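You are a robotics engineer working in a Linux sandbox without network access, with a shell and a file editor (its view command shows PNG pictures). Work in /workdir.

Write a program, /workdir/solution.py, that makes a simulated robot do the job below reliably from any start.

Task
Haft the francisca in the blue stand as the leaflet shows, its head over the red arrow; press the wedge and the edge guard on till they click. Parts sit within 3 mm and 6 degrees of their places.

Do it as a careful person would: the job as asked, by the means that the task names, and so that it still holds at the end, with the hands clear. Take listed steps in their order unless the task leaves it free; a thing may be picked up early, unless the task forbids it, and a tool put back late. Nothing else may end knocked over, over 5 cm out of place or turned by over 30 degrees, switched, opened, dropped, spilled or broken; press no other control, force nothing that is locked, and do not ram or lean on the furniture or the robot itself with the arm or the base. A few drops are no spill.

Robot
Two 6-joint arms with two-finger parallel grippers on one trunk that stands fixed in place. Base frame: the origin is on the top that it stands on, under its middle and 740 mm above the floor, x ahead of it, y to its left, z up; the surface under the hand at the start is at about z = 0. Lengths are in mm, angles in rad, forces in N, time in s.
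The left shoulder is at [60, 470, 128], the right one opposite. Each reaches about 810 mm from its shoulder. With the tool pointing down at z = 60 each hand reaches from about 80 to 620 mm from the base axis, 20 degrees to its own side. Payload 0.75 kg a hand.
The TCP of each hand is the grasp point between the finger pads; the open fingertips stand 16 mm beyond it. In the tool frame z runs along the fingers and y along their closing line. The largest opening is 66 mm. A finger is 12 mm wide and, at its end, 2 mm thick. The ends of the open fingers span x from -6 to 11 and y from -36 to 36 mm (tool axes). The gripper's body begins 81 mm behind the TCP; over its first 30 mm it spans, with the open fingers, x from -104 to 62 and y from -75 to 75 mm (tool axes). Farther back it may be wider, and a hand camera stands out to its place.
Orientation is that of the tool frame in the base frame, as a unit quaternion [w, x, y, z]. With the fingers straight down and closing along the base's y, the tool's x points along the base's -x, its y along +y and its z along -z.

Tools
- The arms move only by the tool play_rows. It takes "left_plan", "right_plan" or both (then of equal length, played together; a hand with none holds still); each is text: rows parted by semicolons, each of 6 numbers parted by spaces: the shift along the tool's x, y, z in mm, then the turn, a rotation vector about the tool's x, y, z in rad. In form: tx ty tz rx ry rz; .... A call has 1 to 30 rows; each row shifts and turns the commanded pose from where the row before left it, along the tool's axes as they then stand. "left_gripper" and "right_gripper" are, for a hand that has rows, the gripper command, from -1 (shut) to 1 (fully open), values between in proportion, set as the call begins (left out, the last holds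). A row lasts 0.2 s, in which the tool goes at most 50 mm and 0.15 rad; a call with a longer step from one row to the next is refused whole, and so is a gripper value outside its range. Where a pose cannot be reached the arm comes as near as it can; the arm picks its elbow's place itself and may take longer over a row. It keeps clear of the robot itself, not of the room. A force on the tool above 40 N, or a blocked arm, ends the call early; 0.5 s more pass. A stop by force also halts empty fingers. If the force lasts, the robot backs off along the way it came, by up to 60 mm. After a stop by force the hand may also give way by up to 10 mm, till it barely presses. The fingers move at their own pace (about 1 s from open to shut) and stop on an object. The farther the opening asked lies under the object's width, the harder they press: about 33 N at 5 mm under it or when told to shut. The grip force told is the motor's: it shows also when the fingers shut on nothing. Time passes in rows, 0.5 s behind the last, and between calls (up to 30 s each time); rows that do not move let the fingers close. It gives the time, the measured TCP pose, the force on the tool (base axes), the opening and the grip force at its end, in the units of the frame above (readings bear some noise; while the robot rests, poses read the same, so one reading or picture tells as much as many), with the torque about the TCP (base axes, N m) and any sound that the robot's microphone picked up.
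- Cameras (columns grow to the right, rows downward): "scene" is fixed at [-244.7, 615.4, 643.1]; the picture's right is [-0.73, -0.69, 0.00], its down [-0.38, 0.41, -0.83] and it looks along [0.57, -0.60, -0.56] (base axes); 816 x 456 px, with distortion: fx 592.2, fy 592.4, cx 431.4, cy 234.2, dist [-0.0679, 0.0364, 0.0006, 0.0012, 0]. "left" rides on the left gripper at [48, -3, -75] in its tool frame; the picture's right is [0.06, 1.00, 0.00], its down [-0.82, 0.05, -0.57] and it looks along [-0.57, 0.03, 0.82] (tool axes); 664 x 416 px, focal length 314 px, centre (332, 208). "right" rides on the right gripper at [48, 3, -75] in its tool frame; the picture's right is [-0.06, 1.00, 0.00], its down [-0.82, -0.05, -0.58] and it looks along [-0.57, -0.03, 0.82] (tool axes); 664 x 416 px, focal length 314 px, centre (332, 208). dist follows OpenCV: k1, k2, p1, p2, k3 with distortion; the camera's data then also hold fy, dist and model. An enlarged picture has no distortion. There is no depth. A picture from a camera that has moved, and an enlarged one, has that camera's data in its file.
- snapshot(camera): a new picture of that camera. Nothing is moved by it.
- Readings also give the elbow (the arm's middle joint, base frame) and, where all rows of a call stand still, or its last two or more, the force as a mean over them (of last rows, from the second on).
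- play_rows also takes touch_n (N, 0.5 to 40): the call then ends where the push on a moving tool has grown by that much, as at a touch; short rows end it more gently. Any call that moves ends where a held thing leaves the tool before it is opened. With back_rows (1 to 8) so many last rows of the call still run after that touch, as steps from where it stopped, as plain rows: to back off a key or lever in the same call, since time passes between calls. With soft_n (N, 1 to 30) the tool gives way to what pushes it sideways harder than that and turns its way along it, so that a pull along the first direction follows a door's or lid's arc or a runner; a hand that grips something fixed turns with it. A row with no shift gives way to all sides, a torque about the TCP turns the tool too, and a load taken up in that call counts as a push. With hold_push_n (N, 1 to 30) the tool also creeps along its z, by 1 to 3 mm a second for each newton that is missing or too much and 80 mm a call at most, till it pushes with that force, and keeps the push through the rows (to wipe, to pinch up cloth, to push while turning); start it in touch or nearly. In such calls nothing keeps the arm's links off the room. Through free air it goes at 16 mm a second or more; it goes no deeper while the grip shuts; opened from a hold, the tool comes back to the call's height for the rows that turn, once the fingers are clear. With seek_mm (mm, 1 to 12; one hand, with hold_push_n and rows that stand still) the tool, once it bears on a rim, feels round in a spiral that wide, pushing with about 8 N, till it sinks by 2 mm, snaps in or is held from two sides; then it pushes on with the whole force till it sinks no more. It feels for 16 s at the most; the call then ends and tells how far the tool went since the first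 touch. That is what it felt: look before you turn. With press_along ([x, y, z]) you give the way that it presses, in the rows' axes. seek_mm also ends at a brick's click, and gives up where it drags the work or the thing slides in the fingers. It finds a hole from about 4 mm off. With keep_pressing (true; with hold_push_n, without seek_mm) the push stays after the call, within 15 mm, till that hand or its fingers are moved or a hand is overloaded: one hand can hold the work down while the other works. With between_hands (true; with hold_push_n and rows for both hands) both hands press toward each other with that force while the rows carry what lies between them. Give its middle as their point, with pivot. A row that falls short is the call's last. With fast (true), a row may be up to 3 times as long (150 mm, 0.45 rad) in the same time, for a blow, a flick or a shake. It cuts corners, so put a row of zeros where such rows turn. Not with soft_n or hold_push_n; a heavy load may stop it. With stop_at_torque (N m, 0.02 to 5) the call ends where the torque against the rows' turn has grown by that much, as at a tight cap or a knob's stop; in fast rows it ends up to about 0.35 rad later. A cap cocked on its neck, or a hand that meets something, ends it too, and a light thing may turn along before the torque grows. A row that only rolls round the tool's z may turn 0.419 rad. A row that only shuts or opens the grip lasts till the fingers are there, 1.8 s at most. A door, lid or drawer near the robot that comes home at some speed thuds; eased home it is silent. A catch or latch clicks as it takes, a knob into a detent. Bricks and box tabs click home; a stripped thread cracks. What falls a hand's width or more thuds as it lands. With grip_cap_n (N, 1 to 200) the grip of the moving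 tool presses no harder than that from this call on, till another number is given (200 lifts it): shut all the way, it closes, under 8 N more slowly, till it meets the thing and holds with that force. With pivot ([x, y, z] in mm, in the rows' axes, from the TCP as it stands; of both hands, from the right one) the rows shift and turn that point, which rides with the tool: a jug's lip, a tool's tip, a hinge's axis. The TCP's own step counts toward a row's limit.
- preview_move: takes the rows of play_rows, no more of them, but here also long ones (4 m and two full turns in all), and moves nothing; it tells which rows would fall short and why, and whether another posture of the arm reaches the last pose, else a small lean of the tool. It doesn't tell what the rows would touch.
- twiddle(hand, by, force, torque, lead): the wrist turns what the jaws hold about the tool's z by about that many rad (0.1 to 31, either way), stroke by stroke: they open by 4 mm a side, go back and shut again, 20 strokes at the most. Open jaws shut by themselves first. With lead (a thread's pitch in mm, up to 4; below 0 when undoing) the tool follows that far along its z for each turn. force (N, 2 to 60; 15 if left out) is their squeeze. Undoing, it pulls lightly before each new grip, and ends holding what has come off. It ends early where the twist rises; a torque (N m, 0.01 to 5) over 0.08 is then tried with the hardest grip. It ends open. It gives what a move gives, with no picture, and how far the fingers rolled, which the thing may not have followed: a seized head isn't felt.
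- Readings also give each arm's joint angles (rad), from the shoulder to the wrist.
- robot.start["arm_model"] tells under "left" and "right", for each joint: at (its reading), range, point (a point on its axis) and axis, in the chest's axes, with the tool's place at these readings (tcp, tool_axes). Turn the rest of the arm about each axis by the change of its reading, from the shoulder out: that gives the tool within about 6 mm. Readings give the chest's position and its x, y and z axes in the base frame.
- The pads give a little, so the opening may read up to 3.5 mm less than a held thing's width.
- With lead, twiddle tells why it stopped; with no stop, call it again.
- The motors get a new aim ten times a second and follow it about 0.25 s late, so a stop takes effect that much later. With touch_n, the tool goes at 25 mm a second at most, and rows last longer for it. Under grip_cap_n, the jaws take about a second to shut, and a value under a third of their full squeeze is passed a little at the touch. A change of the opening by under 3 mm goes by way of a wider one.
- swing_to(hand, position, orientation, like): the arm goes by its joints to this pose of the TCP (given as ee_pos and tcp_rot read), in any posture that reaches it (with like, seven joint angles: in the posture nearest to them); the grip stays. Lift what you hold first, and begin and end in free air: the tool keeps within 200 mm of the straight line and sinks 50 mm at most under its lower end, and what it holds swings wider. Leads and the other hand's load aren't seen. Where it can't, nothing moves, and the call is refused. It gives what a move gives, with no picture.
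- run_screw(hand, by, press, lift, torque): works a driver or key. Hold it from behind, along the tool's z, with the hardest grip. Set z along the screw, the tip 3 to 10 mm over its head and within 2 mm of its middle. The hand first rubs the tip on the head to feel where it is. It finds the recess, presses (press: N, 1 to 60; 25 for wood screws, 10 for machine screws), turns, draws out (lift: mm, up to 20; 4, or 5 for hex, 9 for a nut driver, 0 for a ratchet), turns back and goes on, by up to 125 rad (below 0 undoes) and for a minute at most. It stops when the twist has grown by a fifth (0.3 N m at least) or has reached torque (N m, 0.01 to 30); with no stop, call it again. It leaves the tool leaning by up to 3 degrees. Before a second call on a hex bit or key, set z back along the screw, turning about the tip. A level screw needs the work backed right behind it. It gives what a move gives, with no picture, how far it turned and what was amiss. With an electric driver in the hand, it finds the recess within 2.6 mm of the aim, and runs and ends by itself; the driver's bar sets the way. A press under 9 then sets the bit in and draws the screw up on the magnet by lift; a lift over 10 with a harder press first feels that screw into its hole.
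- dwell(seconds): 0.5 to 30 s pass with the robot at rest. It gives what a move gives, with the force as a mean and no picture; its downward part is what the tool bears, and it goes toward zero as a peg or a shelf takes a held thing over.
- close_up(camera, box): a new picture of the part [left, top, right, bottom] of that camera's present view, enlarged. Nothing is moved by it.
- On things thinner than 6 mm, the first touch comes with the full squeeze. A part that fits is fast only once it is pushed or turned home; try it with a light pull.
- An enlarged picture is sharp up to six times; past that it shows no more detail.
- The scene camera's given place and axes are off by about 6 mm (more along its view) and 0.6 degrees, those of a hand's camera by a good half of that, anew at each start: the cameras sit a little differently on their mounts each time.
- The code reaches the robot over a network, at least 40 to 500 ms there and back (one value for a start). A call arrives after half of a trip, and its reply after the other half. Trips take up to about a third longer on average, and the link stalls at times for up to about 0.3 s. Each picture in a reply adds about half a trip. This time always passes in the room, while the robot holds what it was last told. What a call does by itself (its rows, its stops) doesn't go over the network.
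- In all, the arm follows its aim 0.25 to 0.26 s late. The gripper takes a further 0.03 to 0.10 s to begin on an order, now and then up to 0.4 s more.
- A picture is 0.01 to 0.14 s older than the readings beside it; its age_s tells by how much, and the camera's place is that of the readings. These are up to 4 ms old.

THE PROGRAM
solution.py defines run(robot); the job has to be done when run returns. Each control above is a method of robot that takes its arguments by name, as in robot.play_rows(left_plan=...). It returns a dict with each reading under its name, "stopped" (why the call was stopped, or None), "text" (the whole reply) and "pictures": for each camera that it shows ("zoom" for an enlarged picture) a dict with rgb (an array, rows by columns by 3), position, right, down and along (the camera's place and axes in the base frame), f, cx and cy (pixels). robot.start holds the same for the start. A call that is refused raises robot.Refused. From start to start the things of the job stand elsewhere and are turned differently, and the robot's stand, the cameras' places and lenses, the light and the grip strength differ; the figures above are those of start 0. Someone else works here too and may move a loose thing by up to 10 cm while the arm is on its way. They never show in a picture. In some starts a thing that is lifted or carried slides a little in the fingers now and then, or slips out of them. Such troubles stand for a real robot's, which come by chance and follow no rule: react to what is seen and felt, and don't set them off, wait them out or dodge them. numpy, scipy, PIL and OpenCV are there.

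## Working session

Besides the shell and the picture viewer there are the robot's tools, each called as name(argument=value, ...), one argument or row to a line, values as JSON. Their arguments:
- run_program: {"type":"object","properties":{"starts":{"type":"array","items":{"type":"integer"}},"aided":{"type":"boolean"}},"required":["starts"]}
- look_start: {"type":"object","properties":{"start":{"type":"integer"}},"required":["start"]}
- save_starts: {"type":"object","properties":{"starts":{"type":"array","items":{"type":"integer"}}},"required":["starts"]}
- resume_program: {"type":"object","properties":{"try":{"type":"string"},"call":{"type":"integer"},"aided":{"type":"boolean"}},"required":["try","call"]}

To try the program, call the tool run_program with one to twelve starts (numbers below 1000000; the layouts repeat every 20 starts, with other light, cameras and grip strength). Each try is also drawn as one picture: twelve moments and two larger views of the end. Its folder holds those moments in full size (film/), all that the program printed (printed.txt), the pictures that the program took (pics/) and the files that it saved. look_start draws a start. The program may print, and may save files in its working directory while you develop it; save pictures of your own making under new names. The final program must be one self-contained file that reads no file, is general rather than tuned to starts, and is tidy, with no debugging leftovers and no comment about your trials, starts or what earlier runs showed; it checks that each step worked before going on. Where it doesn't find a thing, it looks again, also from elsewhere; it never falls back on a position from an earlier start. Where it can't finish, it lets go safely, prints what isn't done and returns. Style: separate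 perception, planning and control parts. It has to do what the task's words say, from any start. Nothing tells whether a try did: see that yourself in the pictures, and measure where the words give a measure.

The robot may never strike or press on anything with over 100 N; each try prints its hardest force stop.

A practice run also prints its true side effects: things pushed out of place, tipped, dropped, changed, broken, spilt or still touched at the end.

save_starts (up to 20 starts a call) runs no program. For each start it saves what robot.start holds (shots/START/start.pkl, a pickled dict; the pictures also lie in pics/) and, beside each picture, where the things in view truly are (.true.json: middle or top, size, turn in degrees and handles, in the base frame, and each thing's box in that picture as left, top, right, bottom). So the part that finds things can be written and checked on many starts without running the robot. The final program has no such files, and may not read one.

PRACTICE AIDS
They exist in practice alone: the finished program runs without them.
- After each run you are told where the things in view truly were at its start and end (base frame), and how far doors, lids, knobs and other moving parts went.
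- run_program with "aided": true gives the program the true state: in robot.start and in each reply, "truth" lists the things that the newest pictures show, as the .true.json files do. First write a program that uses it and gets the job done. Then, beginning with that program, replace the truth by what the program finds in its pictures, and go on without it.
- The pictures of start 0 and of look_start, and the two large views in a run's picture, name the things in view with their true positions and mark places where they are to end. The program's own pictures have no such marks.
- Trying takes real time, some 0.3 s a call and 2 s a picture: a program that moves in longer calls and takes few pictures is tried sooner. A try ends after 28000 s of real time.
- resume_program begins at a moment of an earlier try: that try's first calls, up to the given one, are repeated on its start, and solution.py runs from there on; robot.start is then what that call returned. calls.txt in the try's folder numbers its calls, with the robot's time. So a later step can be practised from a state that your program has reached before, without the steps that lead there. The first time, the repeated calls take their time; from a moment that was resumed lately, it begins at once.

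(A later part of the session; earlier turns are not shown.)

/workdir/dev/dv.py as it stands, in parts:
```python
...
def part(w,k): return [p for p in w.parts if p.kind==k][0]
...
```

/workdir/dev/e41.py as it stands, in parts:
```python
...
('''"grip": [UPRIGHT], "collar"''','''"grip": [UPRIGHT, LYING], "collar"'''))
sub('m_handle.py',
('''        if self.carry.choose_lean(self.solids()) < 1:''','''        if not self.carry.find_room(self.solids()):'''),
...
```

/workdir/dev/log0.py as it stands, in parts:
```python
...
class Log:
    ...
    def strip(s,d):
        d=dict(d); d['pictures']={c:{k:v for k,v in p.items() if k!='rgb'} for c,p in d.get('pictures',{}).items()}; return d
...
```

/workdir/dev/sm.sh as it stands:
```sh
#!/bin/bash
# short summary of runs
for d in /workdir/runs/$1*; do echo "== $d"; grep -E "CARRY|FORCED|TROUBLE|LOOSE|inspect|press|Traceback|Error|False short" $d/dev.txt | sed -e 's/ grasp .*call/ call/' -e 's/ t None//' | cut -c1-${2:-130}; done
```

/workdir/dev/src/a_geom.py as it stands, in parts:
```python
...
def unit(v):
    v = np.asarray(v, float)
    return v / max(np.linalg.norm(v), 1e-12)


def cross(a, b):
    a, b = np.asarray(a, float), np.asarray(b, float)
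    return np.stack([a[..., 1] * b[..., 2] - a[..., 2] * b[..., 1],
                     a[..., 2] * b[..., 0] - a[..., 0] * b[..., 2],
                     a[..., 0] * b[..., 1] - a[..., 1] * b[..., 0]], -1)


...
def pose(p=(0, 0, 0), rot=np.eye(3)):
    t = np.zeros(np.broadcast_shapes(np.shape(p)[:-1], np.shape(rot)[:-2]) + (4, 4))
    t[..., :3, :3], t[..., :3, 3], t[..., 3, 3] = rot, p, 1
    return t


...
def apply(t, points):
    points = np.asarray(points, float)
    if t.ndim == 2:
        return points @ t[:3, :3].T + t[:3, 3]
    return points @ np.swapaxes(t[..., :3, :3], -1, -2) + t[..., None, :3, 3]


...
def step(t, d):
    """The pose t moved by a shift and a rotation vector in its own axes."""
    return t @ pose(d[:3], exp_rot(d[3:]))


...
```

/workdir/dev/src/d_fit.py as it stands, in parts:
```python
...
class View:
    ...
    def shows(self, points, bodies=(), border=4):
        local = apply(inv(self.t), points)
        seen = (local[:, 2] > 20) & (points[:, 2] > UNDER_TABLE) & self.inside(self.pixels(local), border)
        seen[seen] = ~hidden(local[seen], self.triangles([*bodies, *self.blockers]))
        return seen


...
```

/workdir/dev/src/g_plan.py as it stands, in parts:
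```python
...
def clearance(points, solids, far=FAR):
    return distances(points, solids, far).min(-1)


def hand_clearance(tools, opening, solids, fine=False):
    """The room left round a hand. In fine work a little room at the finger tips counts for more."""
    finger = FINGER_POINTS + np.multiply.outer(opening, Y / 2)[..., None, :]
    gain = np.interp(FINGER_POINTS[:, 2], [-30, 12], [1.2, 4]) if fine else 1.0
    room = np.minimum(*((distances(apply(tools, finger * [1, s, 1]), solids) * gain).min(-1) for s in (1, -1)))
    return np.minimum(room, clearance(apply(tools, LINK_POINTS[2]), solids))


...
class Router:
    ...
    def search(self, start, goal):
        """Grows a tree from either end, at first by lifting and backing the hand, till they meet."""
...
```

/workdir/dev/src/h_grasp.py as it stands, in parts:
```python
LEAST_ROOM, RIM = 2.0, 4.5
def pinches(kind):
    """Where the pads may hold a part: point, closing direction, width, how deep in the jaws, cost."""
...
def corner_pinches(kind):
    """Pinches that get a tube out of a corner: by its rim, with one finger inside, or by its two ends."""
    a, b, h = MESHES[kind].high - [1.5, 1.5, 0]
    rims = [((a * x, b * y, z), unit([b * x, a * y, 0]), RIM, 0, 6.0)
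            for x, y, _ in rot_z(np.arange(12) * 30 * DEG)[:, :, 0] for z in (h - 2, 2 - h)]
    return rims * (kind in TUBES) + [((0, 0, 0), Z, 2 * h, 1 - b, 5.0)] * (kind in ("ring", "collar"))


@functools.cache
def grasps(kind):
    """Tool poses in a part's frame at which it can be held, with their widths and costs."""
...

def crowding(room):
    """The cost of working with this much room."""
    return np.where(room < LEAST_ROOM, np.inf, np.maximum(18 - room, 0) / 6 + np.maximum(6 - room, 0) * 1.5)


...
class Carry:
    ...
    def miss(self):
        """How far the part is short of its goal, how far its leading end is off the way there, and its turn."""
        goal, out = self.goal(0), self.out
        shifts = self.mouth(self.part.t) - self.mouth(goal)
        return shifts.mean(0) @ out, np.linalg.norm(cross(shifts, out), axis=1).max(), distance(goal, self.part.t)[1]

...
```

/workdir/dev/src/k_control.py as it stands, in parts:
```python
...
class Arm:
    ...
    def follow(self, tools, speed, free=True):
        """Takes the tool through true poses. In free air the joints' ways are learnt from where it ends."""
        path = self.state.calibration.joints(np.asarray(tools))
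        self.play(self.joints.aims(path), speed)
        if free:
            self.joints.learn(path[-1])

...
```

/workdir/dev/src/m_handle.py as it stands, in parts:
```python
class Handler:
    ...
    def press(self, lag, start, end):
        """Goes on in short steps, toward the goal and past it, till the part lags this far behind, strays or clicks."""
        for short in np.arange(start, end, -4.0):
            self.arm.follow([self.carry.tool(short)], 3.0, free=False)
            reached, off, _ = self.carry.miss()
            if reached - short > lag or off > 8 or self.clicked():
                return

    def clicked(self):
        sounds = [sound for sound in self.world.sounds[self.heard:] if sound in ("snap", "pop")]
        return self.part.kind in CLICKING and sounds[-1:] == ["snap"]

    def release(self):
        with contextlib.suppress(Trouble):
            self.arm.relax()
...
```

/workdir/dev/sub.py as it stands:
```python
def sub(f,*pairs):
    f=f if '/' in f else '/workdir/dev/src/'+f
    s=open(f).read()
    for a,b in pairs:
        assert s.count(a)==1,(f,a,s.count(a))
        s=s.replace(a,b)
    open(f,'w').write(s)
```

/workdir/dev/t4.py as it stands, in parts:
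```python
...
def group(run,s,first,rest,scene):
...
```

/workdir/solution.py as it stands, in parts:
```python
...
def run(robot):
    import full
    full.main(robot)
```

run_program(
  starts=[240,241,242,243,244,245,246,247,248,249,250,251],
  aided=true,
)

```text
start 240: the program ran to its end; ended at 716 s after 371 calls; force stops 0; side effects: none; picture: runs/052_start240/film.png
truly, at the start (base frame, mm): short hickory haft middle [195.0, -46.0, 25.0], turned 0.0 degrees; brass grip ring middle [507.0, -17.0, 7.0], turned -117.0 degrees; leather grip middle [171.0, 244.0, 18.0], turned 95.0 degrees; brass grip ring middle [422.0, 296.0, 7.0], turned 140.0 degrees; copper collar middle [270.0, -18.0, 22.0], turned 14.0 degrees; blunt francisca head middle [350.0, -324.0, 73.0], turned 91.0 degrees; walnut wedge middle [264.0, -275.0, 32.0], turned -90.0 degrees; red leather edge guard middle [249.0, -484.0, 14.0], turned -28.0 degrees; leaflet middle [564.0, 240.0, 133.0], turned -90.0 degrees
truly, at the end (base frame, mm): short hickory haft middle [315.0, -22.0, 112.0], turned 90.0 degrees; brass grip ring middle [315.0, -21.0, 31.0], turned -90.0 degrees; leather grip middle [315.0, -22.0, 83.0], turned -89.0 degrees; brass grip ring middle [315.0, -23.0, 135.0], turned 90.0 degrees; copper collar middle [315.0, -24.0, 205.0], turned 90.0 degrees; blunt francisca head middle [315.0, -74.0, 257.0], turned 88.0 degrees; walnut wedge middle [315.0, -25.0, 265.0], turned -90.0 degrees; red leather edge guard middle [314.0, -141.0, 254.0], turned -91.0 degrees; leaflet middle [564.0, 240.0, 133.0], turned -90.0 degrees
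The francisca is hafted.
calls 371 real 669 cpu 106

start 241: the program did not end by itself; ended at 54 s after 41 calls; force stops 0; side effects: none; picture: runs/052_start241/film.png
truly, at the start (base frame, mm): short hickory haft middle [245.0, 4.0, 25.0], turned 0.0 degrees; brass grip ring middle [486.0, 27.0, 7.0], turned 13.0 degrees; leather grip middle [311.0, 241.0, 55.0], turned -40.0 degrees; brass grip ring middle [473.0, 345.0, 7.0], turned 144.0 degrees; copper collar middle [417.0, 129.0, 14.0], turned 43.0 degrees; blunt francisca head middle [400.0, -274.0, 73.0], turned 91.0 degrees; walnut wedge middle [314.0, -225.0, 32.0], turned -90.0 degrees; red leather edge guard middle [442.0, -46.0, 19.0], turned -24.0 degrees; leaflet middle [614.0, 290.0, 133.0], turned -90.0 degrees
truly, at the end (base frame, mm): short hickory haft middle [245.0, 4.0, 25.0], turned 0.0 degrees; brass grip ring middle [486.0, 27.0, 7.0], turned 13.0 degrees; leather grip middle [311.0, 241.0, 55.0], turned -40.0 degrees; brass grip ring middle [473.0, 345.0, 7.0], turned 144.0 degrees; copper collar middle [417.0, 129.0, 14.0], turned 43.0 degrees; blunt francisca head middle [400.0, -274.0, 73.0], turned 91.0 degrees; walnut wedge middle [314.0, -225.0, 32.0], turned -90.0 degrees; red leather edge guard middle [442.0, -46.0, 19.0], turned -24.0 degrees; leaflet middle [614.0, 290.0, 133.0], turned -90.0 degrees

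start 242: the program did not end by itself; ended at 53 s after 39 calls; force stops 0; side effects: none; picture: runs/052_start242/film.png
truly, at the start (base frame, mm): short hickory haft middle [195.0, 54.0, 25.0], turned 0.0 degrees; brass grip ring middle [213.0, 253.0, 7.0], turned 121.0 degrees; leather grip middle [319.0, 168.0, 19.0], turned -33.0 degrees; brass grip ring middle [254.0, 89.0, 12.0], turned -11.0 degrees; copper collar middle [267.0, 36.0, 22.0], turned 34.0 degrees; blunt francisca head middle [350.0, -224.0, 73.0], turned 91.0 degrees; walnut wedge middle [265.0, -175.0, 32.0], turned -90.0 degrees; red leather edge guard middle [148.0, -265.0, 14.0], turned 86.0 degrees; leaflet middle [517.0, 294.0, 133.0], turned -93.0 degrees
truly, at the end (base frame, mm): short hickory haft middle [195.0, 54.0, 25.0], turned 0.0 degrees; brass grip ring middle [213.0, 253.0, 7.0], turned 121.0 degrees; leather grip middle [319.0, 168.0, 19.0], turned -33.0 degrees; brass grip ring middle [254.0, 89.0, 12.0], turned -11.0 degrees; copper collar middle [267.0, 36.0, 22.0], turned 34.0 degrees; blunt francisca head middle [350.0, -224.0, 73.0], turned 91.0 degrees; walnut wedge middle [265.0, -175.0, 32.0], turned -90.0 degrees; red leather edge guard middle [148.0, -265.0, 14.0], turned 86.0 degrees; leaflet middle [517.0, 294.0, 133.0], turned -93.0 degrees

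start 243: the program ran to its end; ended at 809 s after 380 calls; force stops 0; side effects: none; picture: runs/052_start243/film.png
truly, at the start (base frame, mm): short hickory haft middle [145.0, -46.0, 25.0], turned 0.0 degrees; brass grip ring middle [404.0, -132.0, 7.0], turned -31.0 degrees; leather grip middle [355.0, -48.0, 45.0], turned 3.0 degrees; brass grip ring middle [123.0, 197.0, 7.0], turned 158.0 degrees; copper collar middle [58.0, 182.0, 14.0], turned 43.0 degrees; blunt francisca head middle [300.0, -324.0, 73.0], turned 91.0 degrees; walnut wedge middle [214.0, -275.0, 32.0], turned -90.0 degrees; red leather edge guard middle [97.0, -302.0, 14.0], turned -6.0 degrees; leaflet middle [469.0, 259.0, 133.0], turned -87.0 degrees
truly, at the end (base frame, mm): short hickory haft middle [265.0, -22.0, 112.0], turned 90.0 degrees; brass grip ring middle [265.0, -20.0, 31.0], turned -90.0 degrees; leather grip middle [265.0, -22.0, 83.0], turned -90.0 degrees; brass grip ring middle [265.0, -23.0, 135.0], turned 88.0 degrees; copper collar middle [265.0, -24.0, 205.0], turned 91.0 degrees; blunt francisca head middle [265.0, -74.0, 257.0], turned 90.0 degrees; walnut wedge middle [265.0, -25.0, 265.0], turned -90.0 degrees; red leather edge guard middle [265.0, -141.0, 254.0], turned 93.0 degrees; leaflet middle [469.0, 259.0, 133.0], turned -87.0 degrees
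The francisca is hafted.
calls 380 real 692 cpu 115

start 244: the program ran to its end; ended at 846 s after 400 calls; force stops 0; side effects: none; picture: runs/052_start244/film.png
truly, at the start (base frame, mm): short hickory haft middle [145.0, 4.0, 25.0], turned 0.0 degrees; brass grip ring middle [367.0, -36.0, 7.0], turned -82.0 degrees; leather grip middle [448.0, 18.0, 45.0], turned -118.0 degrees; brass grip ring middle [353.0, 249.0, 14.0], turned -84.0 degrees; copper collar middle [356.0, -93.0, 14.0], turned 52.0 degrees; blunt francisca head middle [300.0, -274.0, 73.0], turned 91.0 degrees; walnut wedge middle [214.0, -225.0, 32.0], turned -90.0 degrees; red leather edge guard middle [240.0, -391.0, 22.0], turned 68.0 degrees; leaflet middle [490.0, 281.0, 133.0], turned -90.0 degrees
truly, at the end (base frame, mm): short hickory haft middle [265.0, 28.0, 112.0], turned 90.0 degrees; brass grip ring middle [265.0, 28.0, 135.0], turned -90.0 degrees; leather grip middle [265.0, 29.0, 83.0], turned -90.0 degrees; brass grip ring middle [265.0, 29.0, 31.0], turned -90.0 degrees; copper collar middle [265.0, 26.0, 205.0], turned -91.0 degrees; blunt francisca head middle [264.0, -24.0, 257.0], turned 85.0 degrees; walnut wedge middle [265.0, 25.0, 265.0], turned -90.0 degrees; red leather edge guard middle [264.0, -91.0, 254.0], turned 92.0 degrees; leaflet middle [490.0, 281.0, 133.0], turned -90.0 degrees
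The francisca is hafted.
calls 400 real 809 cpu 128

start 245: the program did not end by itself; ended at 79 s after 46 calls; force stops 0; side effects: none; picture: runs/052_start245/film.png
truly, at the start (base frame, mm): short hickory haft middle [245.0, 4.0, 25.0], turned 0.0 degrees; leather grip middle [518.0, 18.0, 45.0], turned -123.0 degrees; brass grip ring middle [462.0, 155.0, 7.0], turned -82.0 degrees; copper collar middle [366.0, 436.0, 14.0], turned 147.0 degrees; blunt francisca head middle [400.0, -274.0, 73.0], turned 91.0 degrees; walnut wedge middle [314.0, -225.0, 32.0], turned -90.0 degrees; red leather edge guard middle [233.0, -374.0, 14.0], turned 90.0 degrees; leaflet middle [595.0, 277.0, 133.0], turned -90.0 degrees
truly, at the end (base frame, mm): short hickory haft middle [245.0, 4.0, 25.0], turned 0.0 degrees; leather grip middle [518.0, 18.0, 45.0], turned -123.0 degrees; brass grip ring middle [462.0, 155.0, 7.0], turned -82.0 degrees; copper collar middle [366.0, 436.0, 14.0], turned 147.0 degrees; blunt francisca head middle [400.0, -274.0, 73.0], turned 91.0 degrees; walnut wedge middle [314.0, -225.0, 32.0], turned -90.0 degrees; red leather edge guard middle [233.0, -374.0, 14.0], turned 90.0 degrees; leaflet middle [595.0, 277.0, 133.0], turned -90.0 degrees

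start 246: the program ran to its end; ended at 916 s after 436 calls; force stops 0; side effects: none; picture: runs/052_start246/film.png
truly, at the start (base frame, mm): short hickory haft middle [195.0, -46.0, 25.0], turned 0.0 degrees; brass grip ring middle [322.0, -76.0, 15.0], turned 121.0 degrees; leather grip middle [428.0, 16.0, 15.0], turned 99.0 degrees; brass grip ring middle [268.0, 78.0, 7.0], turned 1.0 degrees; copper collar middle [63.0, 89.0, 14.0], turned 4.0 degrees; blunt francisca head middle [350.0, -324.0, 73.0], turned 91.0 degrees; walnut wedge middle [264.0, -275.0, 32.0], turned -90.0 degrees; red leather edge guard middle [483.0, -117.0, 14.0], turned -74.0 degrees; leaflet middle [545.0, 307.0, 133.0], turned -95.0 degrees
truly, at the end (base frame, mm): short hickory haft middle [315.0, -22.0, 112.0], turned 90.0 degrees; brass grip ring middle [315.0, -21.0, 31.0], turned 86.0 degrees; leather grip middle [315.0, -21.0, 83.0], turned -92.0 degrees; brass grip ring middle [315.0, -23.0, 135.0], turned -91.0 degrees; copper collar middle [315.0, -25.0, 205.0], turned 89.0 degrees; blunt francisca head middle [317.0, -74.0, 257.0], turned 103.0 degrees; walnut wedge middle [315.0, -25.0, 265.0], turned -90.0 degrees; red leather edge guard middle [319.0, -141.0, 254.0], turned -89.0 degrees; leaflet middle [545.0, 307.0, 133.0], turned -95.0 degrees
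Trouble: the grip is not where it was thought to be
The francisca is hafted.
calls 436 real 768 cpu 123

start 247: the program ran to its end; ended at 835 s after 411 calls; force stops 0; side effects: none; picture: runs/052_start247/film.png
truly, at the start (base frame, mm): short hickory haft middle [95.0, -46.0, 25.0], turned 0.0 degrees; brass grip ring middle [88.0, 324.0, 7.0], turned -33.0 degrees; leather grip middle [63.0, 252.0, 45.0], turned -164.0 degrees; brass grip ring middle [213.0, 202.0, 17.0], turned 115.0 degrees; copper collar middle [238.0, -89.0, 22.0], turned 146.0 degrees; blunt francisca head middle [250.0, -324.0, 73.0], turned 91.0 degrees; walnut wedge middle [165.0, -275.0, 32.0], turned -90.0 degrees; red leather edge guard middle [204.0, -207.0, 14.0], turned 6.0 degrees; leaflet middle [410.0, 190.0, 133.0], turned -97.0 degrees
truly, at the end (base frame, mm): short hickory haft middle [215.0, -22.0, 112.0], turned 90.0 degrees; brass grip ring middle [215.0, -21.0, 31.0], turned 90.0 degrees; leather grip middle [215.0, -22.0, 83.0], turned -90.0 degrees; brass grip ring middle [215.0, -23.0, 135.0], turned 93.0 degrees; copper collar middle [215.0, -24.0, 205.0], turned 90.0 degrees; blunt francisca head middle [215.0, -74.0, 257.0], turned 88.0 degrees; walnut wedge middle [215.0, -25.0, 265.0], turned 90.0 degrees; red leather edge guard middle [214.0, -141.0, 254.0], turned 86.0 degrees; leaflet middle [410.0, 190.0, 133.0], turned -97.0 degrees
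The francisca is hafted.
calls 411 real 763 cpu 137

start 248: the program ran to its end; ended at 905 s after 414 calls; force stops 0; side effects: none; picture: runs/052_start248/film.png
truly, at the start (base frame, mm): short hickory haft middle [95.0, -46.0, 25.0], turned 0.0 degrees; brass grip ring middle [323.0, 224.0, 7.0], turned 153.0 degrees; leather grip middle [318.0, 12.0, 45.0], turned -129.0 degrees; brass grip ring middle [87.0, 236.0, 7.0], turned -142.0 degrees; copper collar middle [155.0, 358.0, 14.0], turned -13.0 degrees; blunt francisca head middle [250.0, -324.0, 73.0], turned 91.0 degrees; walnut wedge middle [164.0, -275.0, 32.0], turned -90.0 degrees; red leather edge guard middle [338.0, -93.0, 14.0], turned 105.0 degrees; leaflet middle [464.0, 240.0, 133.0], turned -90.0 degrees
truly, at the end (base frame, mm): short hickory haft middle [215.0, -22.0, 112.0], turned -90.0 degrees; brass grip ring middle [215.0, -23.0, 135.0], turned 93.0 degrees; leather grip middle [215.0, -22.0, 83.0], turned -86.0 degrees; brass grip ring middle [215.0, -21.0, 31.0], turned 91.0 degrees; copper collar middle [215.0, -24.0, 205.0], turned 91.0 degrees; blunt francisca head middle [215.0, -74.0, 257.0], turned 90.0 degrees; walnut wedge middle [215.0, -25.0, 265.0], turned 91.0 degrees; red leather edge guard middle [216.0, -141.0, 254.0], turned 87.0 degrees; leaflet middle [464.0, 240.0, 133.0], turned -90.0 degrees
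The francisca is hafted.
calls 414 real 775 cpu 120

start 249: the program ran to its end; ended at 733 s after 407 calls; force stops 0; side effects: none; picture: runs/052_start249/film.png
truly, at the start (base frame, mm): short hickory haft middle [145.0, 4.0, 25.0], turned 0.0 degrees; brass grip ring middle [368.0, 162.0, 7.0], turned 30.0 degrees; leather grip middle [37.0, 220.0, 45.0], turned -42.0 degrees; brass grip ring middle [263.0, -36.0, 15.0], turned 12.0 degrees; copper collar middle [205.0, 140.0, 14.0], turned 179.0 degrees; blunt francisca head middle [300.0, -274.0, 73.0], turned 91.0 degrees; walnut wedge middle [215.0, -225.0, 32.0], turned -90.0 degrees; red leather edge guard middle [156.0, -341.0, 21.0], turned -127.0 degrees; leaflet middle [514.0, 290.0, 133.0], turned -90.0 degrees
truly, at the end (base frame, mm): short hickory haft middle [265.0, 28.0, 112.0], turned 90.0 degrees; brass grip ring middle [265.0, 28.0, 135.0], turned 91.0 degrees; leather grip middle [265.0, 29.0, 83.0], turned -89.0 degrees; brass grip ring middle [265.0, 30.0, 31.0], turned -91.0 degrees; copper collar middle [265.0, 26.0, 205.0], turned -88.0 degrees; blunt francisca head middle [266.0, -24.0, 257.0], turned 99.0 degrees; walnut wedge middle [265.0, 25.0, 265.0], turned -91.0 degrees; red leather edge guard middle [269.0, -91.0, 254.0], turned 94.0 degrees; leaflet middle [514.0, 290.0, 133.0], turned -90.0 degrees
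Trouble: the collar is not where it was thought to be
The francisca is hafted.
calls 407 real 712 cpu 125

start 250: the program ran to its end; ended at 859 s after 433 calls; force stops 0; side effects: none; picture: runs/052_start250/film.png
truly, at the start (base frame, mm): short hickory haft middle [95.0, -46.0, 25.0], turned 0.0 degrees; brass grip ring middle [167.0, 85.0, 7.0], turned -40.0 degrees; leather grip middle [187.0, 313.0, 55.0], turned -174.0 degrees; brass grip ring middle [229.0, 177.0, 17.0], turned -141.0 degrees; copper collar middle [228.0, 55.0, 18.0], turned -80.0 degrees; blunt francisca head middle [250.0, -324.0, 73.0], turned 91.0 degrees; walnut wedge middle [164.0, -275.0, 32.0], turned -90.0 degrees; red leather edge guard middle [196.0, -126.0, 22.0], turned -127.0 degrees; leaflet middle [407.0, 303.0, 133.0], turned -80.0 degrees
truly, at the end (base frame, mm): short hickory haft middle [215.0, -22.0, 112.0], turned -90.0 degrees; brass grip ring middle [215.0, -23.0, 135.0], turned -90.0 degrees; leather grip middle [215.0, -22.0, 83.0], turned 91.0 degrees; brass grip ring middle [215.0, -21.0, 31.0], turned 90.0 degrees; copper collar middle [215.0, -24.0, 205.0], turned -90.0 degrees; blunt francisca head middle [215.0, -74.0, 257.0], turned 92.0 degrees; walnut wedge middle [215.0, -25.0, 265.0], turned 90.0 degrees; red leather edge guard middle [215.0, -141.0, 254.0], turned -87.0 degrees; leaflet middle [407.0, 303.0, 133.0], turned -80.0 degrees
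Trouble: the left arm was stopped: stopped in row 10 (left hand): the held thing left the tool; the commanded pose is now the measured one
Trouble: the collar is not where it was thought to be
The francisca is hafted.
calls 433 real 745 cpu 128

start 251: the program ran to its end; ended at 1355 s after 716 calls; force stops 0; side effects: none; picture: runs/052_start251/film.png
truly, at the start (base frame, mm): short hickory haft middle [195.0, 54.0, 25.0], turned 0.0 degrees; brass grip ring middle [382.0, 276.0, 17.0], turned 21.0 degrees; leather grip middle [229.0, 102.0, 36.0], turned 83.0 degrees; brass grip ring middle [481.0, 66.0, 7.0], turned 80.0 degrees; copper collar middle [399.0, -66.0, 14.0], turned 162.0 degrees; blunt francisca head middle [350.0, -224.0, 73.0], turned 91.0 degrees; walnut wedge middle [265.0, -175.0, 32.0], turned -90.0 degrees; red leather edge guard middle [89.0, 1.0, 14.0], turned -106.0 degrees; leaflet middle [564.0, 340.0, 133.0], turned -90.0 degrees
truly, at the end (base frame, mm): short hickory haft middle [315.0, 78.0, 112.0], turned 90.0 degrees; brass grip ring middle [315.0, 79.0, 31.0], turned -89.0 degrees; leather grip middle [315.0, 78.0, 83.0], turned 90.0 degrees; brass grip ring middle [315.0, 77.0, 135.0], turned 91.0 degrees; copper collar middle [315.0, 76.0, 206.0], turned -91.0 degrees; blunt francisca head middle [315.0, 26.0, 257.0], turned 89.0 degrees; walnut wedge middle [315.0, 75.0, 265.0], turned -91.0 degrees; red leather edge guard middle [315.0, -41.0, 254.0], turned -82.0 degrees; leaflet middle [564.0, 340.0, 133.0], turned -90.0 degrees
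Trouble: the right arm was stopped: stopped in row 11 (right hand): the held thing left the tool; the commanded pose is now the measured one
Trouble: the ring is not where it was thought to be
Trouble: the left arm was stopped: stopped in row 9 (left hand): the held thing left the tool; the commanded pose is now the measured one
Trouble: the head does not lie in the fingers as it should
Trouble: the wedge catches on its way in
Trouble: the wedge does not go home
The francisca is hafted.
calls 716 real 990 cpu 155
```

```bash
cd /workdir/runs; free -m; cat /sys/fs/cgroup/memory.max /sys/fs/cgroup/memory.events /sys/fs/cgroup/memory.peak 2>/dev/null; dmesg 2>/dev/null | tail -8; for s in 241 242 245; do cat 052_start$s/printed.txt | tail -3; tail -2 052_start$s/dev.txt; tail -1 052_start$s/calls.txt | cut -c1-150; done; df -h /workdir | tail -1
```

```text
               total        used        free      shared  buff/cache   available
Mem:            3984         372        2940          13         908        3612
Swap:              0           0           0
    collar [421.2 131.4  14. ] E[4.2 2.4 0. ] y0 t0/0 
    guard [445.  -43.2  20.3] E[3.  2.8 1.4] y1 t6/6 stand [368.6  31.7   0. ] call 41
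41 54.3 s close_up
    collar [267.9  37.   21.3] E[ 0.9  1.  -0.7] y1 t1/0 
    guard [ 150.7 -266.2   13.4] E[ 2.7 -1.2 -0.5] y0 t0/0 stand [315.   81.7  -0. ] call 39
39 53.2 s snapshot
    collar [360.7 439.   14. ] E[-5.3  3.   0. ] y0 t0/0 
    guard [ 235.1 -371.4   13.4] E[ 2.1  2.6 -0.5] y0 t0/0 stand [363.5  32.8  -0. ] call 46
46 78.8 s close_up
/dev/vda        252G  8.6G   73G  11% /
```

```bash
cd /workdir/dev; python3 - <<'E'
s=open('src/h_grasp.py').read()
a=s.index("@functools.cache\ndef grasps"); b=s.index("def crowding")
s=s[:a]+'''def approaches(kind, point, closing, width, deep):
    """The tool poses, all round the closing line and either way up, in which the hand can make a pinch."""
    quarter = np.array([0, 12, 24, 34, 45, 55, 68, 80] + [37] * (kind == "ring"))
    angles = np.unique(np.r_[quarter, 180 - quarter, 180 + quarter, 360 - quarter, 90, 270] % 360) * DEG
    x = Z if abs(closing[2]) < 0.9 else unit(X - closing[0] * closing)
    tools = np.vstack([pose(point, np.c_[x, y, cross(x, y)] @ rot_y(angles)) for y in (closing, -closing)])
    tools, outline = tools @ pose(deep * Z - PAD), PART_POINTS[kind]
    if kind == "head":
        outline = np.vstack([MESHES[kind].v, np.linspace((96, 0, 69.8), (116.5, 0, 80.2), 8)])
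    if width == RIM:
        fits = tools[:, 2, 2] * np.sign(point[2]) < -0.9
    else:
        fits = hand_clearance(tools, width + 7, SOLIDS[kind]) > 1.5
    return tools[fits & (clearance(apply(inv(tools), outline), [FINGER_RAIL, *GRIPPER_SOLIDS]) > 2)]


@functools.cache
def grasps(kind):
    """Tool poses in a part's frame at which it can be held, with their widths and costs."""
    found = [(tool, width, cost) for point, closing, width, deep, cost in pinches(kind) + corner_pinches(kind)
             for tool in approaches(kind, point, closing, width, deep)]
    tools, widths, costs = map(np.array, zip(*found))
    if kind == "head":
        costs = costs + 3 * np.maximum(tools[:, 2, 2] + 0.7, 0)     # it swivels in fingers that lie level
    return tools, widths, costs


'''+s[b:]
open('/tmp/new.py','w').write(s)
E
cat > /tmp/c.py <<'E'
from dv import *
for k in MESHES:
    t=time.time(); g=grasps(k); print(k,len(g[0]),g[0].sum().round(2),g[2].sum().round(2),round(time.time()-t,1))
E
PYTHONPATH=. python3 /tmp/c.py; cp /tmp/new.py src/h_grasp.py; PYTHONPATH=. python3 /tmp/c.py; python3 t112.py 052_start240 | tail -8; ./sm.sh 052_start251 150; grep -h "TROUBLE" ../runs/052_*/dev.txt | cut -c1-120 | sort | uniq -c
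```

```text
search 394 peak 393
next_carry 283 peak 443
run 283 peak 443
next_carry 283 peak 443
run 283 peak 443
next_carry 303 peak 443
run 303 peak 443
next_carry 303 peak 443
== /workdir/runs/052_start251
  !! TROUBLE the right arm finds no clear way call 33
CARRY grip left cost 0.4 spot [ 60. 160.  45.] w 37 open 59 back 50 call 43
  press 2 short 1.2 off 0.8 turn 0.4 [ 3.1 -3.7 15.8] []
CARRY haft left cost 0.8 spot None w 30 open 52 back 50 call 70
  press 2 short -0.7 off 1.4 turn 0.6 [-1.   0.2  6.7] []
  inspect True short -0.1 off 0.3 turn 0.7 twists [-0.7]
CARRY ring left cost 2.5 spot None w 29 open 51 back 50 call 103
  press 3 short -1.5 off 1.1 turn 0.8 [-6.5 11.4 14.5] []
  inspect True short -0.4 off 0.7 turn 1.7 twists [-0.7 -1.1]
CARRY grip left cost 0.6 spot None w 30 open 52 back 50 call 150
  press 2 short -0.6 off 1.6 turn 0.5 [-0.8  0.8  7. ] []
  inspect True short 0.2 off 1.1 turn 0.4 twists [-0.1 -1.1 -0.1]
CARRY ring right cost 2.1 spot None w 29 open 51 back 50 call 209
  !! TROUBLE the right arm was stopped: stopped in row 11 (right hand): the held thing left the tool; the commanded pose is now the measured one call 
  !! TROUBLE the ring has slipped out of the fingers call 227
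CARRY ring right cost 2.9 spot None w 30 open 52 back 50 call 236
CARRY ring right cost 3.4 spot None w 29 open 51 back 50 call 240
  !! TROUBLE the ring is not where it was thought to be call 243
CARRY ring right cost 8.8 spot None w 30 open 41 back 50 call 260
  press 2 short 1.2 off 1.0 turn 0.6 [0.9 1.6 7. ] []
  inspect True short 1.9 off 0.3 turn 4.1 twists [-0.6 -1.  -0.1 -2.4]
CARRY collar left cost 0.3 spot None w 25 open 47 back 50 call 310
  !! TROUBLE the left arm was stopped: stopped in row 9 (left hand): the held thing left the tool; the commanded pose is now the measured one call 325
  !! TROUBLE the collar has slipped out of the fingers call 327
CARRY collar left cost 0.5 spot None w 33 open 55 back 50 call 337
  press 3 short -1.5 off 2.0 turn 1.1 [ 1.1 -0.4  8.6] []
  inspect True short -0.5 off 0.5 turn 1.5 twists [-0.3 -1.1 -0.1 -2.3 -1.5]
CARRY head right cost 1.4 spot None w 12 open 34 back 50 call 382
  !! TROUBLE the head does not lie in the fingers as it should call 399
  press 3 short -2.2 off 0.6 turn 0.2 [ 1.3  3.2 11.1] []
CARRY head right cost 1.4 spot None w 12 open 34 back 50 call 411
  press 1 short 3.7 off 2.6 turn 1.0 [ 6.6 11.5 -1.9] []
  inspect True short -0.1 off 0.4 turn 1.8 twists [-0.8 -1.1 -0.1 -2.4 -1.7 -0.2]
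CARRY wedge right cost 3.0 spot None w 6 open 28 back 50 call 460
  press 4 short 4.5 off 5.3 turn 2.5 [ 4.5  7.6 15.4] []
  press 6 short 3.7 off 5.4 turn 3.4 [ 2.9  5.5 17.3] []
  press 8 short 3.7 off 7.0 turn 4.2 [ 3.4  3.8 18.9] []
  !! TROUBLE the wedge catches on its way in call 519
  press 3 short -2.5 off 2.4 turn 0.6 [ 0.3 -0.3 13.3] []
CARRY wedge right cost 2.9 spot None w 6 open 28 back 50 call 535
  LOOSE short 22.1 off 5.0 turn 1.8 -> True short 13.9 off 3.1 turn 0.6
  press 5 short 2.4 off 4.7 turn 2.8 [ 4.8  7.5 16.5] []
  inspect True short 2.2 off 4.4 turn 5.2 twists [-0.6 -1.1 -0.  -2.4 -1.5  0.7  1.3]
  press 6 short 4.6 off 4.8 turn 3.1 [ 4.2  3.  17.3] []
  inspect True short 0.7 off 0.3 turn 0.3 twists [-0.3 -1.1 -0.1 -2.4 -1.6  0.4  0.1]
  press 9 short 0.8 off 5.6 turn 4.2 [ 4.9  3.1 22.2] []
  inspect True short 0.7 off 0.3 turn 0.4 twists [-0.3 -1.1 -0.1 -2.4 -1.5  0.3  0.3]
  press 11 short 0.8 off 6.8 turn 5.1 [ 3.6  2.9 23.5] []
  inspect True short 0.7 off 0.1 turn 0.4 twists [-0.3 -1.1 -0.1 -2.3 -1.5  0.5  0.1]
  !! TROUBLE the wedge does not go home call 640
CARRY wedge left cost 1.0 spot None w 20 open 42 back 50 call 640
  press 3 short 0.0 off 0.6 turn 1.3 [ 1.4 -1.4  8.6] ['snap']
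  inspect True short -0.5 off 0.1 turn 0.1 twists [-0.4 -1.1 -0.  -2.2 -1.3  0.6 -0.1]
CARRY guard right cost 4.3 spot None w 15 open 26 back 50 call 674
  press 3 short -6.9 off 1.5 turn 0.4 [ -5.5 -11.4   3. ] ['snap', 'snap']
  inspect True short 0.7 off 0.5 turn 0.7 twists [-0.4 -1.1 -0.  -2.4 -1.5  0.7  0.1 -0.4]
      1   !! TROUBLE the collar has slipped out of the fingers call 327
      1   !! TROUBLE the collar is not where it was thought to be call 248
      1   !! TROUBLE the collar is not where it was thought to be call 271
      1   !! TROUBLE the grip is not where it was thought to be call 46
      1   !! TROUBLE the head does not lie in the fingers as it should call 399
      1   !! TROUBLE the left arm was stopped: stopped in row 10 (left hand): the held thing left the tool; the commanded pose i
      1   !! TROUBLE the left arm was stopped: stopped in row 9 (left hand): the held thing left the tool; the commanded pose is
      1   !! TROUBLE the right arm finds no clear way call 28
      1   !! TROUBLE the right arm finds no clear way call 29
      1   !! TROUBLE the right arm finds no clear way call 30
      2   !! TROUBLE the right arm finds no clear way call 32
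      1   !! TROUBLE the right arm finds no clear way call 33
      1   !! TROUBLE the right arm finds no clear way call 34
      1   !! TROUBLE the right arm finds no clear way call 35
      1   !! TROUBLE the right arm was stopped: stopped in row 11 (right hand): the held thing left the tool; the commanded pose
      1   !! TROUBLE the ring has slipped out of the fingers call 206
      1   !! TROUBLE the ring has slipped out of the fingers call 227
      1   !! TROUBLE the ring is not where it was thought to be call 243
      1   !! TROUBLE the wedge catches on its way in call 519
      1   !! TROUBLE the wedge does not go home call 640Traceback (most recent call last):
  File "/tmp/c.py", line 1, in <module>
    from dv import *
  File "/workdir/dev/dv.py", line 2, in <module>
    from lib import *
  File "/workdir/dev/lib.py", line 5, in <module>
    exec(compile(open(_f).read(),_f,'exec'),globals())
    ~~~~^^^^^^^^^^^^^^^^^^^^^^^^^^^^^^^^^^^^^^^^^^^^^^
  File "/workdir/dev/src/a_geom.py", line 14, in <module>
    import cv2
ModuleNotFoundError: No module named 'cv2'
Traceback (most recent call last):
  File "/tmp/c.py", line 1, in <module>
    from dv import *
  File "/workdir/dev/dv.py", line 2, in <module>
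    from lib import *
  File "/workdir/dev/lib.py", line 5, in <module>
    exec(compile(open(_f).read(),_f,'exec'),globals())
    ~~~~^^^^^^^^^^^^^^^^^^^^^^^^^^^^^^^^^^^^^^^^^^^^^^
  File "/workdir/dev/src/a_geom.py", line 14, in <module>
    import cv2
ModuleNotFoundError: No module named 'cv2'
```

```bash
cd /workdir/dev; cp /tmp/c.py t113.py; python3 t113.py; cp ../runs/052_start240/src/h_grasp.py src/h_grasp.py; python3 t113.py; cp /tmp/new.py src/h_grasp.py
cat > t114.py <<'E'
import glob,re,sys
kind=sys.argv[1]; rows=[]
for f in sorted(glob.glob('/workdir/runs/0[3456]*/dev.txt')):
    L=open(f).read().split('\n'); run=f.split('/')[3]
    for i,l in enumerate(L):
        if l.startswith('CARRY '+kind) and 'spot None' in l:
            blk=[]
            for m in L[i+1:]:
                if m.startswith('CARRY') or m.startswith('STATE'): break
                blk.append(m)
            pr=[m.strip() for m in blk if m.strip().startswith('press')]
            if pr: rows.append((re.search(r' w (\d+)',l).group(1),re.search(r'grasp (\[.*?\])',l).group(1),run[:3]+'_'+run[9:],l.split()[2][0],len(pr),pr[0][6:].replace("'","").replace('thud, ','')))
for r in sorted(rows): print(*r)
E
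python3 t114.py wedge | cut -c1-120
```

```text
haft 5704 889381.25 30209.97 2.2
ring 5496 5496.0 10094.4 0.4
grip 7384 7384.0 20200.84 0.9
collar 6448 6448.0 18272.0 0.6
head 645 52920.89 2363.45 0.3
wedge 576 21504.0 952.0 0.0
guard 768 1728.0 1546.67 0.1
haft 5704 889381.25 30209.97 2.2
ring 5736 5736.0 11534.4 0.5
grip 7384 7384.0 20200.84 0.8
collar 6448 6448.0 18272.0 0.6
head 645 52920.89 2363.45 0.2
wedge 576 21504.0 952.0 0.0
guard 768 1728.0 1546.67 0.1
20 [  0.  -12.6  34.2] 052_251 l 1 3 short 0.0 off 0.6 turn 1.3 [ 1.4 -1.4  8.6] [snap]
20 [  0.  -16.   29.9] 044_131 r 1 3 short -0.6 off 0.6 turn 1.0 [-0.4 -0.3  7.4] [snap]
20 [ -0.  -14.5  44.5] 049_235 l 1 2 short 0.5 off 2.1 turn 1.0 [-0.4  0.   7.9] [snap]
20 [ -0.  -17.   39.5] 040_94 l 1 3 short -1.1 off 1.7 turn 1.1 [-0.3 -0.5  7.4] [snap]
20 [ -0.  -17.   39.5] 045_155 r 1 2 short -1.3 off 0.4 turn 0.8 [-0.2 15.2  6.9] [snap]
20 [ -0.  -17.4  36.7] 043_115 l 1 2 short -0.3 off 0.3 turn 0.7 [ 0.2 -0.7  6.9] [snap]
20 [ 0.   0.8 44.1] 045_143 r 1 3 short 0.0 off 2.2 turn 1.2 [ 0.7  3.1 11.6] [snap]
20 [ 0.   0.8 44.1] 052_243 r 1 2 short -0.1 off 1.3 turn 1.0 [-0.5 -6.9  4.1] [snap]
20 [ 0.  -0.7 43.4] 033_53 r 1 2 short -0.0 off 2.2 turn 1.2 [-0.1 -2.5  4.5] [snap]
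20 [ 0.  -0.7 43.4] 034_86 r 1 2 short -0.5 off 0.9 turn 0.7 [0.1 3.8 7.6] [snap]
20 [ 0.  -0.7 43.4] 036_40 r 1 2 short 0.0 off 1.4 turn 0.8 [ 2.  11.1  9.2] [snap]
20 [ 0.  -0.7 43.4] 046_154 r 1 3 short -1.1 off 1.9 turn 1.1 [0.5 2.4 8.5] [snap]
20 [ 0.  -0.7 43.4] 049_234 r 1 2 short -0.7 off 1.8 turn 1.0 [-3.  -9.4  1. ] [snap]
20 [ 0.  -1.9 42.5] 043_109 r 1 3 short -1.3 off 1.7 turn 1.2 [-0.9  5.1  9.9] [snap]
20 [ 0.  -1.9 42.5] 043_112 r 1 2 short 0.9 off 1.8 turn 1.5 [-0.7  9.4 11.3] [snap]
20 [ 0.  -1.9 42.5] 043_118 r 1 2 short -0.5 off 0.2 turn 1.0 [0.6 1.6 5.1] [snap]
20 [ 0.  -1.9 42.5] 044_112 r 1 3 short 0.8 off 1.9 turn 1.2 [ 0.4 -1.1  8. ] [snap]
20 [ 0.  -1.9 42.5] 045_158 r 1 2 short 0.6 off 0.9 turn 1.0 [ 0.8 -0.4  6.1] [snap]
20 [ 0.  -1.9 42.5] 049_232 r 1 3 short -0.3 off 1.1 turn 1.1 [0.9 5.4 8.8] [snap]
20 [ 0.  -1.9 42.5] 051_209 r 1 2 short -1.2 off 1.2 turn 1.0 [-0.2 12.1  8.5] [snap]
20 [ 0.  -1.9 42.5] 052_249 r 1 2 short 0.0 off 1.3 turn 0.9 [ 1.  10.7 10.8] [snap]
20 [ 0.  -4.1 39.2] 047_140 r 2 2 short 13.2 off 4.8 turn 2.8 [ 2.6  7.2 18. ] []
20 [ 0.  -4.1 39.2] 047_153 r 1 3 short -0.2 off 1.3 turn 1.1 [ 3.1 11.1  8.7] [snap]
20 [ 0.  -4.1 39.2] 052_240 r 1 2 short -1.0 off 0.9 turn 0.8 [0.9 2.5 7.6] [snap]
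20 [ 0.  -4.1 39.2] 052_246 r 1 2 short -0.9 off 2.1 turn 1.1 [1.7 7.7 8.9] [snap]
20 [ 0.  -4.6 37.6] 052_244 r 1 3 short 0.0 off 2.2 turn 1.3 [-0.5 -0.6  9.1] [snap]
20 [ 0.  -5.9 42.5] 045_145 r 1 3 short -0.9 off 1.3 turn 1.0 [ 1.1 12.8  8.8] [snap]
20 [ 0.  -5.9 42.5] 047_141 r 1 2 short 0.6 off 0.5 turn 0.8 [ 2.1 12.4  5.6] [snap]
20 [-0.  -4.1 39.2] 030_43 r 1 3 short -0.7 off 1.5 turn 0.9 [0.1 1.3 9.8] [snap]
20 [-0.  -4.1 39.2] 033_56 r 1 3 short -1.0 off 1.0 turn 1.2 [ 0.8 10.8  8.4] [snap]
20 [-0.  -4.1 39.2] 036_48 r 1 2 short -0.3 off 2.7 turn 1.0 [0.1 5.1 8.5] [snap]
20 [-0.  -4.1 39.2] 036_50 r 1 2 short 0.1 off 1.1 turn 0.8 [ 0.4 -5.   3.5] [snap]
20 [-0.  -4.1 39.2] 043_127 r 1 4 short -1.7 off 2.9 turn 1.8 [ 0.1  7.7 14.8] [snap]
20 [-0.  -4.1 39.2] 044_147 r 1 3 short -0.5 off 1.9 turn 1.3 [0.3 3.3 7.5] [snap]
20 [-0.  -4.1 39.2] 049_228 r 1 2 short -0.8 off 1.5 turn 0.7 [ 0.  -4.8  3.5] [snap]
20 [-0.  -4.1 39.2] 049_230 r 1 2 short -0.8 off 1.8 turn 0.8 [-0.8  5.8  9.1] [snap]
20 [-0.  -4.1 39.2] 049_236 r 1 3 short -0.5 off 2.2 turn 1.4 [-0.2  3.8 12.2] [snap]
20 [-0.  -4.1 39.2] 050_227 r 1 2 short -0.6 off 1.0 turn 0.7 [ 0.1 11.4  9.4] [snap]
20 [-0.  -4.1 39.2] 052_247 r 1 2 short -0.1 off 2.7 turn 1.3 [ 0.4  8.3 12.3] [snap]
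20 [-0.  -4.1 39.2] 052_248 r 1 3 short -0.7 off 2.9 turn 1.1 [ 0.4  6.6 14.2] [snap]
20 [-0.  -4.1 39.2] 052_250 r 1 3 short -0.9 off 2.8 turn 1.5 [ 0.3  8.7 13.8] [snap]
6 [ 7.5  0.  41.5] 032_44 r 1 3 short -0.0 off 3.0 turn 1.8 [-2.2 -3.2  6. ] [snap]
6 [ 8.1  0.  40.2] 030_45 r 1 3 short -0.4 off 2.3 turn 1.3 [-1.9 -2.   7.1] [snap]
6 [ 8.1  0.  40.2] 036_41 r 1 3 short -0.8 off 2.8 turn 1.3 [1.4 1.2 8.1] [snap]
6 [ 8.1  0.  40.2] 036_42 r 1 2 short 1.3 off 1.9 turn 0.4 [-1.  -3.7  8.3] []
6 [ 8.1  0.  40.2] 043_111 r 1 2 short 0.1 off 1.4 turn 1.0 [6.7 8.8 8.9] [snap]
6 [ 8.1  0.  40.2] 043_122 r 1 2 short 0.7 off 2.4 turn 1.1 [-0.8 -1.4  5.3] [snap]
6 [ 8.1  0.  40.2] 045_151 r 2 4 short 6.0 off 4.4 turn 2.7 [ 4.8  7.5 15.8] []
6 [ 8.1  0.  40.2] 045_157 r 1 3 short -0.5 off 3.1 turn 1.4 [-1.2 -2.4  4.3] [snap]
6 [ 8.1  0.  40.2] 052_251 r 4 4 short 4.5 off 5.3 turn 2.5 [ 4.5  7.6 15.4] []
6 [-5.9  0.  43.5] 044_119 l 1 2 short -0.7 off 2.1 turn 0.8 [ 2.9 -1.5  7.8] [snap]
6 [15.3  0.  42.3] 052_251 r 4 5 short 2.4 off 4.7 turn 2.8 [ 4.8  7.5 16.5] []
6 [16.1  0.  40.2] 045_159 r 1 2 short -0.9 off 1.3 turn 0.7 [3.6 3.9 7.7] [snap]
```

```bash
cd /workdir/dev; python3 - <<'E'
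from sub import sub
sub('m_handle.py',('''        """Goes on in short steps, toward the goal and past it, till the part lags this far behind, strays or clicks."""
        for short in np.arange(start, end, -4.0):
            self.arm.follow([self.carry.tool(short)], 3.0, free=False)
            reached, off, _ = self.carry.miss()
            if reached - short > lag or off > 8 or self.clicked():
                return
''','''        """Goes on in short steps, toward the goal and past it, till the part lags this far behind, strays or clicks.

        A hard push bends the soft arm aside, which is made up for as it shows.
        """
        bend = np.zeros(6)
        for short in np.arange(start, end, -4.0):
            self.arm.follow([step(self.carry.tool(short), -bend)], 3.0, free=False)
            reached, off, _ = self.carry.miss()
            if reached - short > lag or off > 8 or self.clicked():
                return
            if self.part.kind in CLICKING and self.carry.spot is None:
                bend += 0.7 * gap(self.carry.tool(reached), self.arm.state.t)
'''))
E
grep -B14 "head does not lie" ../runs/052_start251/dev.txt | cut -c1-170; grep -B14 -A8 "ring is not where" ../runs/052_start251/dev.txt | cut -c1-150; grep -B1 "CARRY wedge" ../runs/052_start251/dev.txt | cut -c1-50; echo /workdir/runs/052_start251/state$(grep -B1 -m1 "CARRY wedge" ../runs/052_start251/dev.txt | head -1 | cut -d' ' -f2).pkl > resume.txt; cat resume.txt
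```

```text
  aligned 12 short 90.6 off 0.6 turn 0.2
  advance 64.5 True short 64.5 off 0.8 turn 0.2 [ 4.6 -7.1  2.4]
  advance 7 True short 7.8 off 0.4 turn 0.3 [ 1.5 -0.8  4.2]
  press 3 short -1.5 off 2.0 turn 1.1 [ 1.1 -0.4  8.6] []
   fit 56 collar [0.72 0.66 0.  ] E[-0.5  1.6  0.8] y0 t0/0 haft [0.71 0.68 0.51] E[-0.6  0.8  0.8] y-0 t0/0 L 1.00 arm 0.8/0.1 0.3/0.1
  inspect True short -0.5 off 0.5 turn 1.5 twists [-0.3 -1.1 -0.1 -2.3 -1.5]
STATE 11 call 382
CARRY head right cost 1.4 spot None w 12 open 34 back 50 grasp [54.   0.  27.6] call 382 t None
  travel left [425. 407. 348.] err 2.2 call 383
  travel right [ 343. -255.   96.] err 10.0 call 387
   fit 57 head [0.85] E[-0.1  0.7  0.2] y-1 t0/91 L 1.05 arm 3.2/0.5
   fit 58 head [0.8] E[-0.1  0.6  0.1] y-1 t1/91 L 0.99 arm 0.2/0.1
  take [ 4.5  2.  -2.4 -0.5  0.4 -0.3] width 14.9
   hold 59 0.92 [  1.9   0.4 -21.9   0.5  -0.9  -0.7] 14.4 E[-0.3  0.9  0.8] y18 t1/91
  !! TROUBLE the head does not lie in the fingers as it should call 399
 found 
    ring [477.1  68.4   7. ] E[-0.9  1.4  0. ] y0 t0/0 
    collar [399.1 -65.6  14. ] E[0.1 0.4 0. ] y0 t0/0 
    guard [88.7 -0.9 13.4] E[-0.3 -1.9 -0.5] y0 t0/0 stand [314.3  80.3   0. ] call 236
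CARRY ring right cost 2.9 spot None w 30 open 52 back 50 grasp [ 3.4  0.9 11.3] call 236 t None
  travel left [422. 403. 349.] err 3.6 call 237
  travel right [428.  -1. 143.] err 3.7 call 239
   fit 33 ring [0.78] E[-1.4 -4.   0.5] y-1 t1/0 L 1.08 arm 0.4/0.0
STATE 7 call 240
CARRY ring right cost 3.4 spot None w 29 open 51 back 50 grasp [ 3.5 -0.  11.3] call 240 t None
  travel right [472.  20.  50.] err 1.3 call 242
   fit 34 ring [0.15] E[-49.8 -33.5   1.1] y-0 t1/0 L -0.16 arm 1.1/0.3
  locate right True [-0.  -0.2 -1.1 -0.2 -0.1 -0.2]
   fit 35 ring [0.22] E[-39.3 -29.4   1. ] y-14 t1/0 L -0.09 arm 0.5/0.0
  !! TROUBLE the ring is not where it was thought to be call 243
STATE 8 call 243
  travel right [ 426. -406.  350.] err 1.8 call 244
  travel left [474. 178. 155.] err 5.1 call 247
  locate left True [ 0.1  0.1 -0.2  0.   0.  -0. ]
  travel left [482. 132. 158.] err 3.7 call 249
  locate left True [ 0.7  0.6 -0.8 -0.1 -0.1 -0. ]
  identify 6 [527.  95.   6.] 2 False
  travel left [249. 139. 300.] err 1.5 call 252
  travel right [ 425. -403.  339.] err 11.5 call 4
CARRY wedge right cost 3.0 spot None w 6 open 28 b
--
STATE 14 call 535
CARRY wedge right cost 2.9 spot None w 6 open 28 b
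--
STATE 15 call 640
CARRY wedge left cost 1.0 spot None w 20 open 42 b
/workdir/runs/052_start251/state.pkl
```

resume_program(
  try="052_start251",
  call=460,
  aided=true,
)

```text
start 251: the program ran to its end; ended at 853 s after 0 calls; force stops 0; side effects: none; picture: runs/053_start251/film.png
truly, at the start (base frame, mm): short hickory haft middle [195.0, 54.0, 25.0], turned 0.0 degrees; brass grip ring middle [382.0, 276.0, 17.0], turned 21.0 degrees; leather grip middle [229.0, 102.0, 36.0], turned 83.0 degrees; brass grip ring middle [481.0, 66.0, 7.0], turned 80.0 degrees; copper collar middle [399.0, -66.0, 14.0], turned 162.0 degrees; blunt francisca head middle [350.0, -224.0, 73.0], turned 91.0 degrees; walnut wedge middle [265.0, -175.0, 32.0], turned -90.0 degrees; red leather edge guard middle [89.0, 1.0, 14.0], turned -106.0 degrees; leaflet middle [564.0, 340.0, 133.0], turned -90.0 degrees
truly, at the end (base frame, mm): short hickory haft middle [315.0, 78.0, 112.0], turned 90.0 degrees; brass grip ring middle [315.0, 79.0, 31.0], turned -89.0 degrees; leather grip middle [315.0, 78.0, 83.0], turned 90.0 degrees; brass grip ring middle [315.0, 78.0, 135.0], turned 91.0 degrees; copper collar middle [315.0, 76.0, 205.0], turned -92.0 degrees; blunt francisca head middle [314.0, 26.0, 257.0], turned 80.0 degrees; walnut wedge middle [265.0, -175.0, 32.0], turned -90.0 degrees; red leather edge guard middle [89.0, 1.0, 14.0], turned -106.0 degrees; leaflet middle [564.0, 340.0, 133.0], turned -90.0 degrees
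Traceback (most recent call last):
  File "/workdir/dev/full.py", line 97, in main
    k,n,w,samples,prep,arms,lens=pickle.load(open(resume,'rb')); r.n=n; r.start=dict(r.start,pictures=lens)
                                             ~~~~^^^^^^^^^^^^^
FileNotFoundError: [Errno 2] No such file or directory: '/workdir/runs/052_start251/state.pkl'
calls 0 real 0 cpu 0
```

```bash
cd /workdir/dev; grep "STATE.*call 4[56]" ../runs/052_start251/dev.txt;  echo /workdir/runs/052_start251/state13.pkl > resume.txt
```

```text
STATE 13 call 456
```

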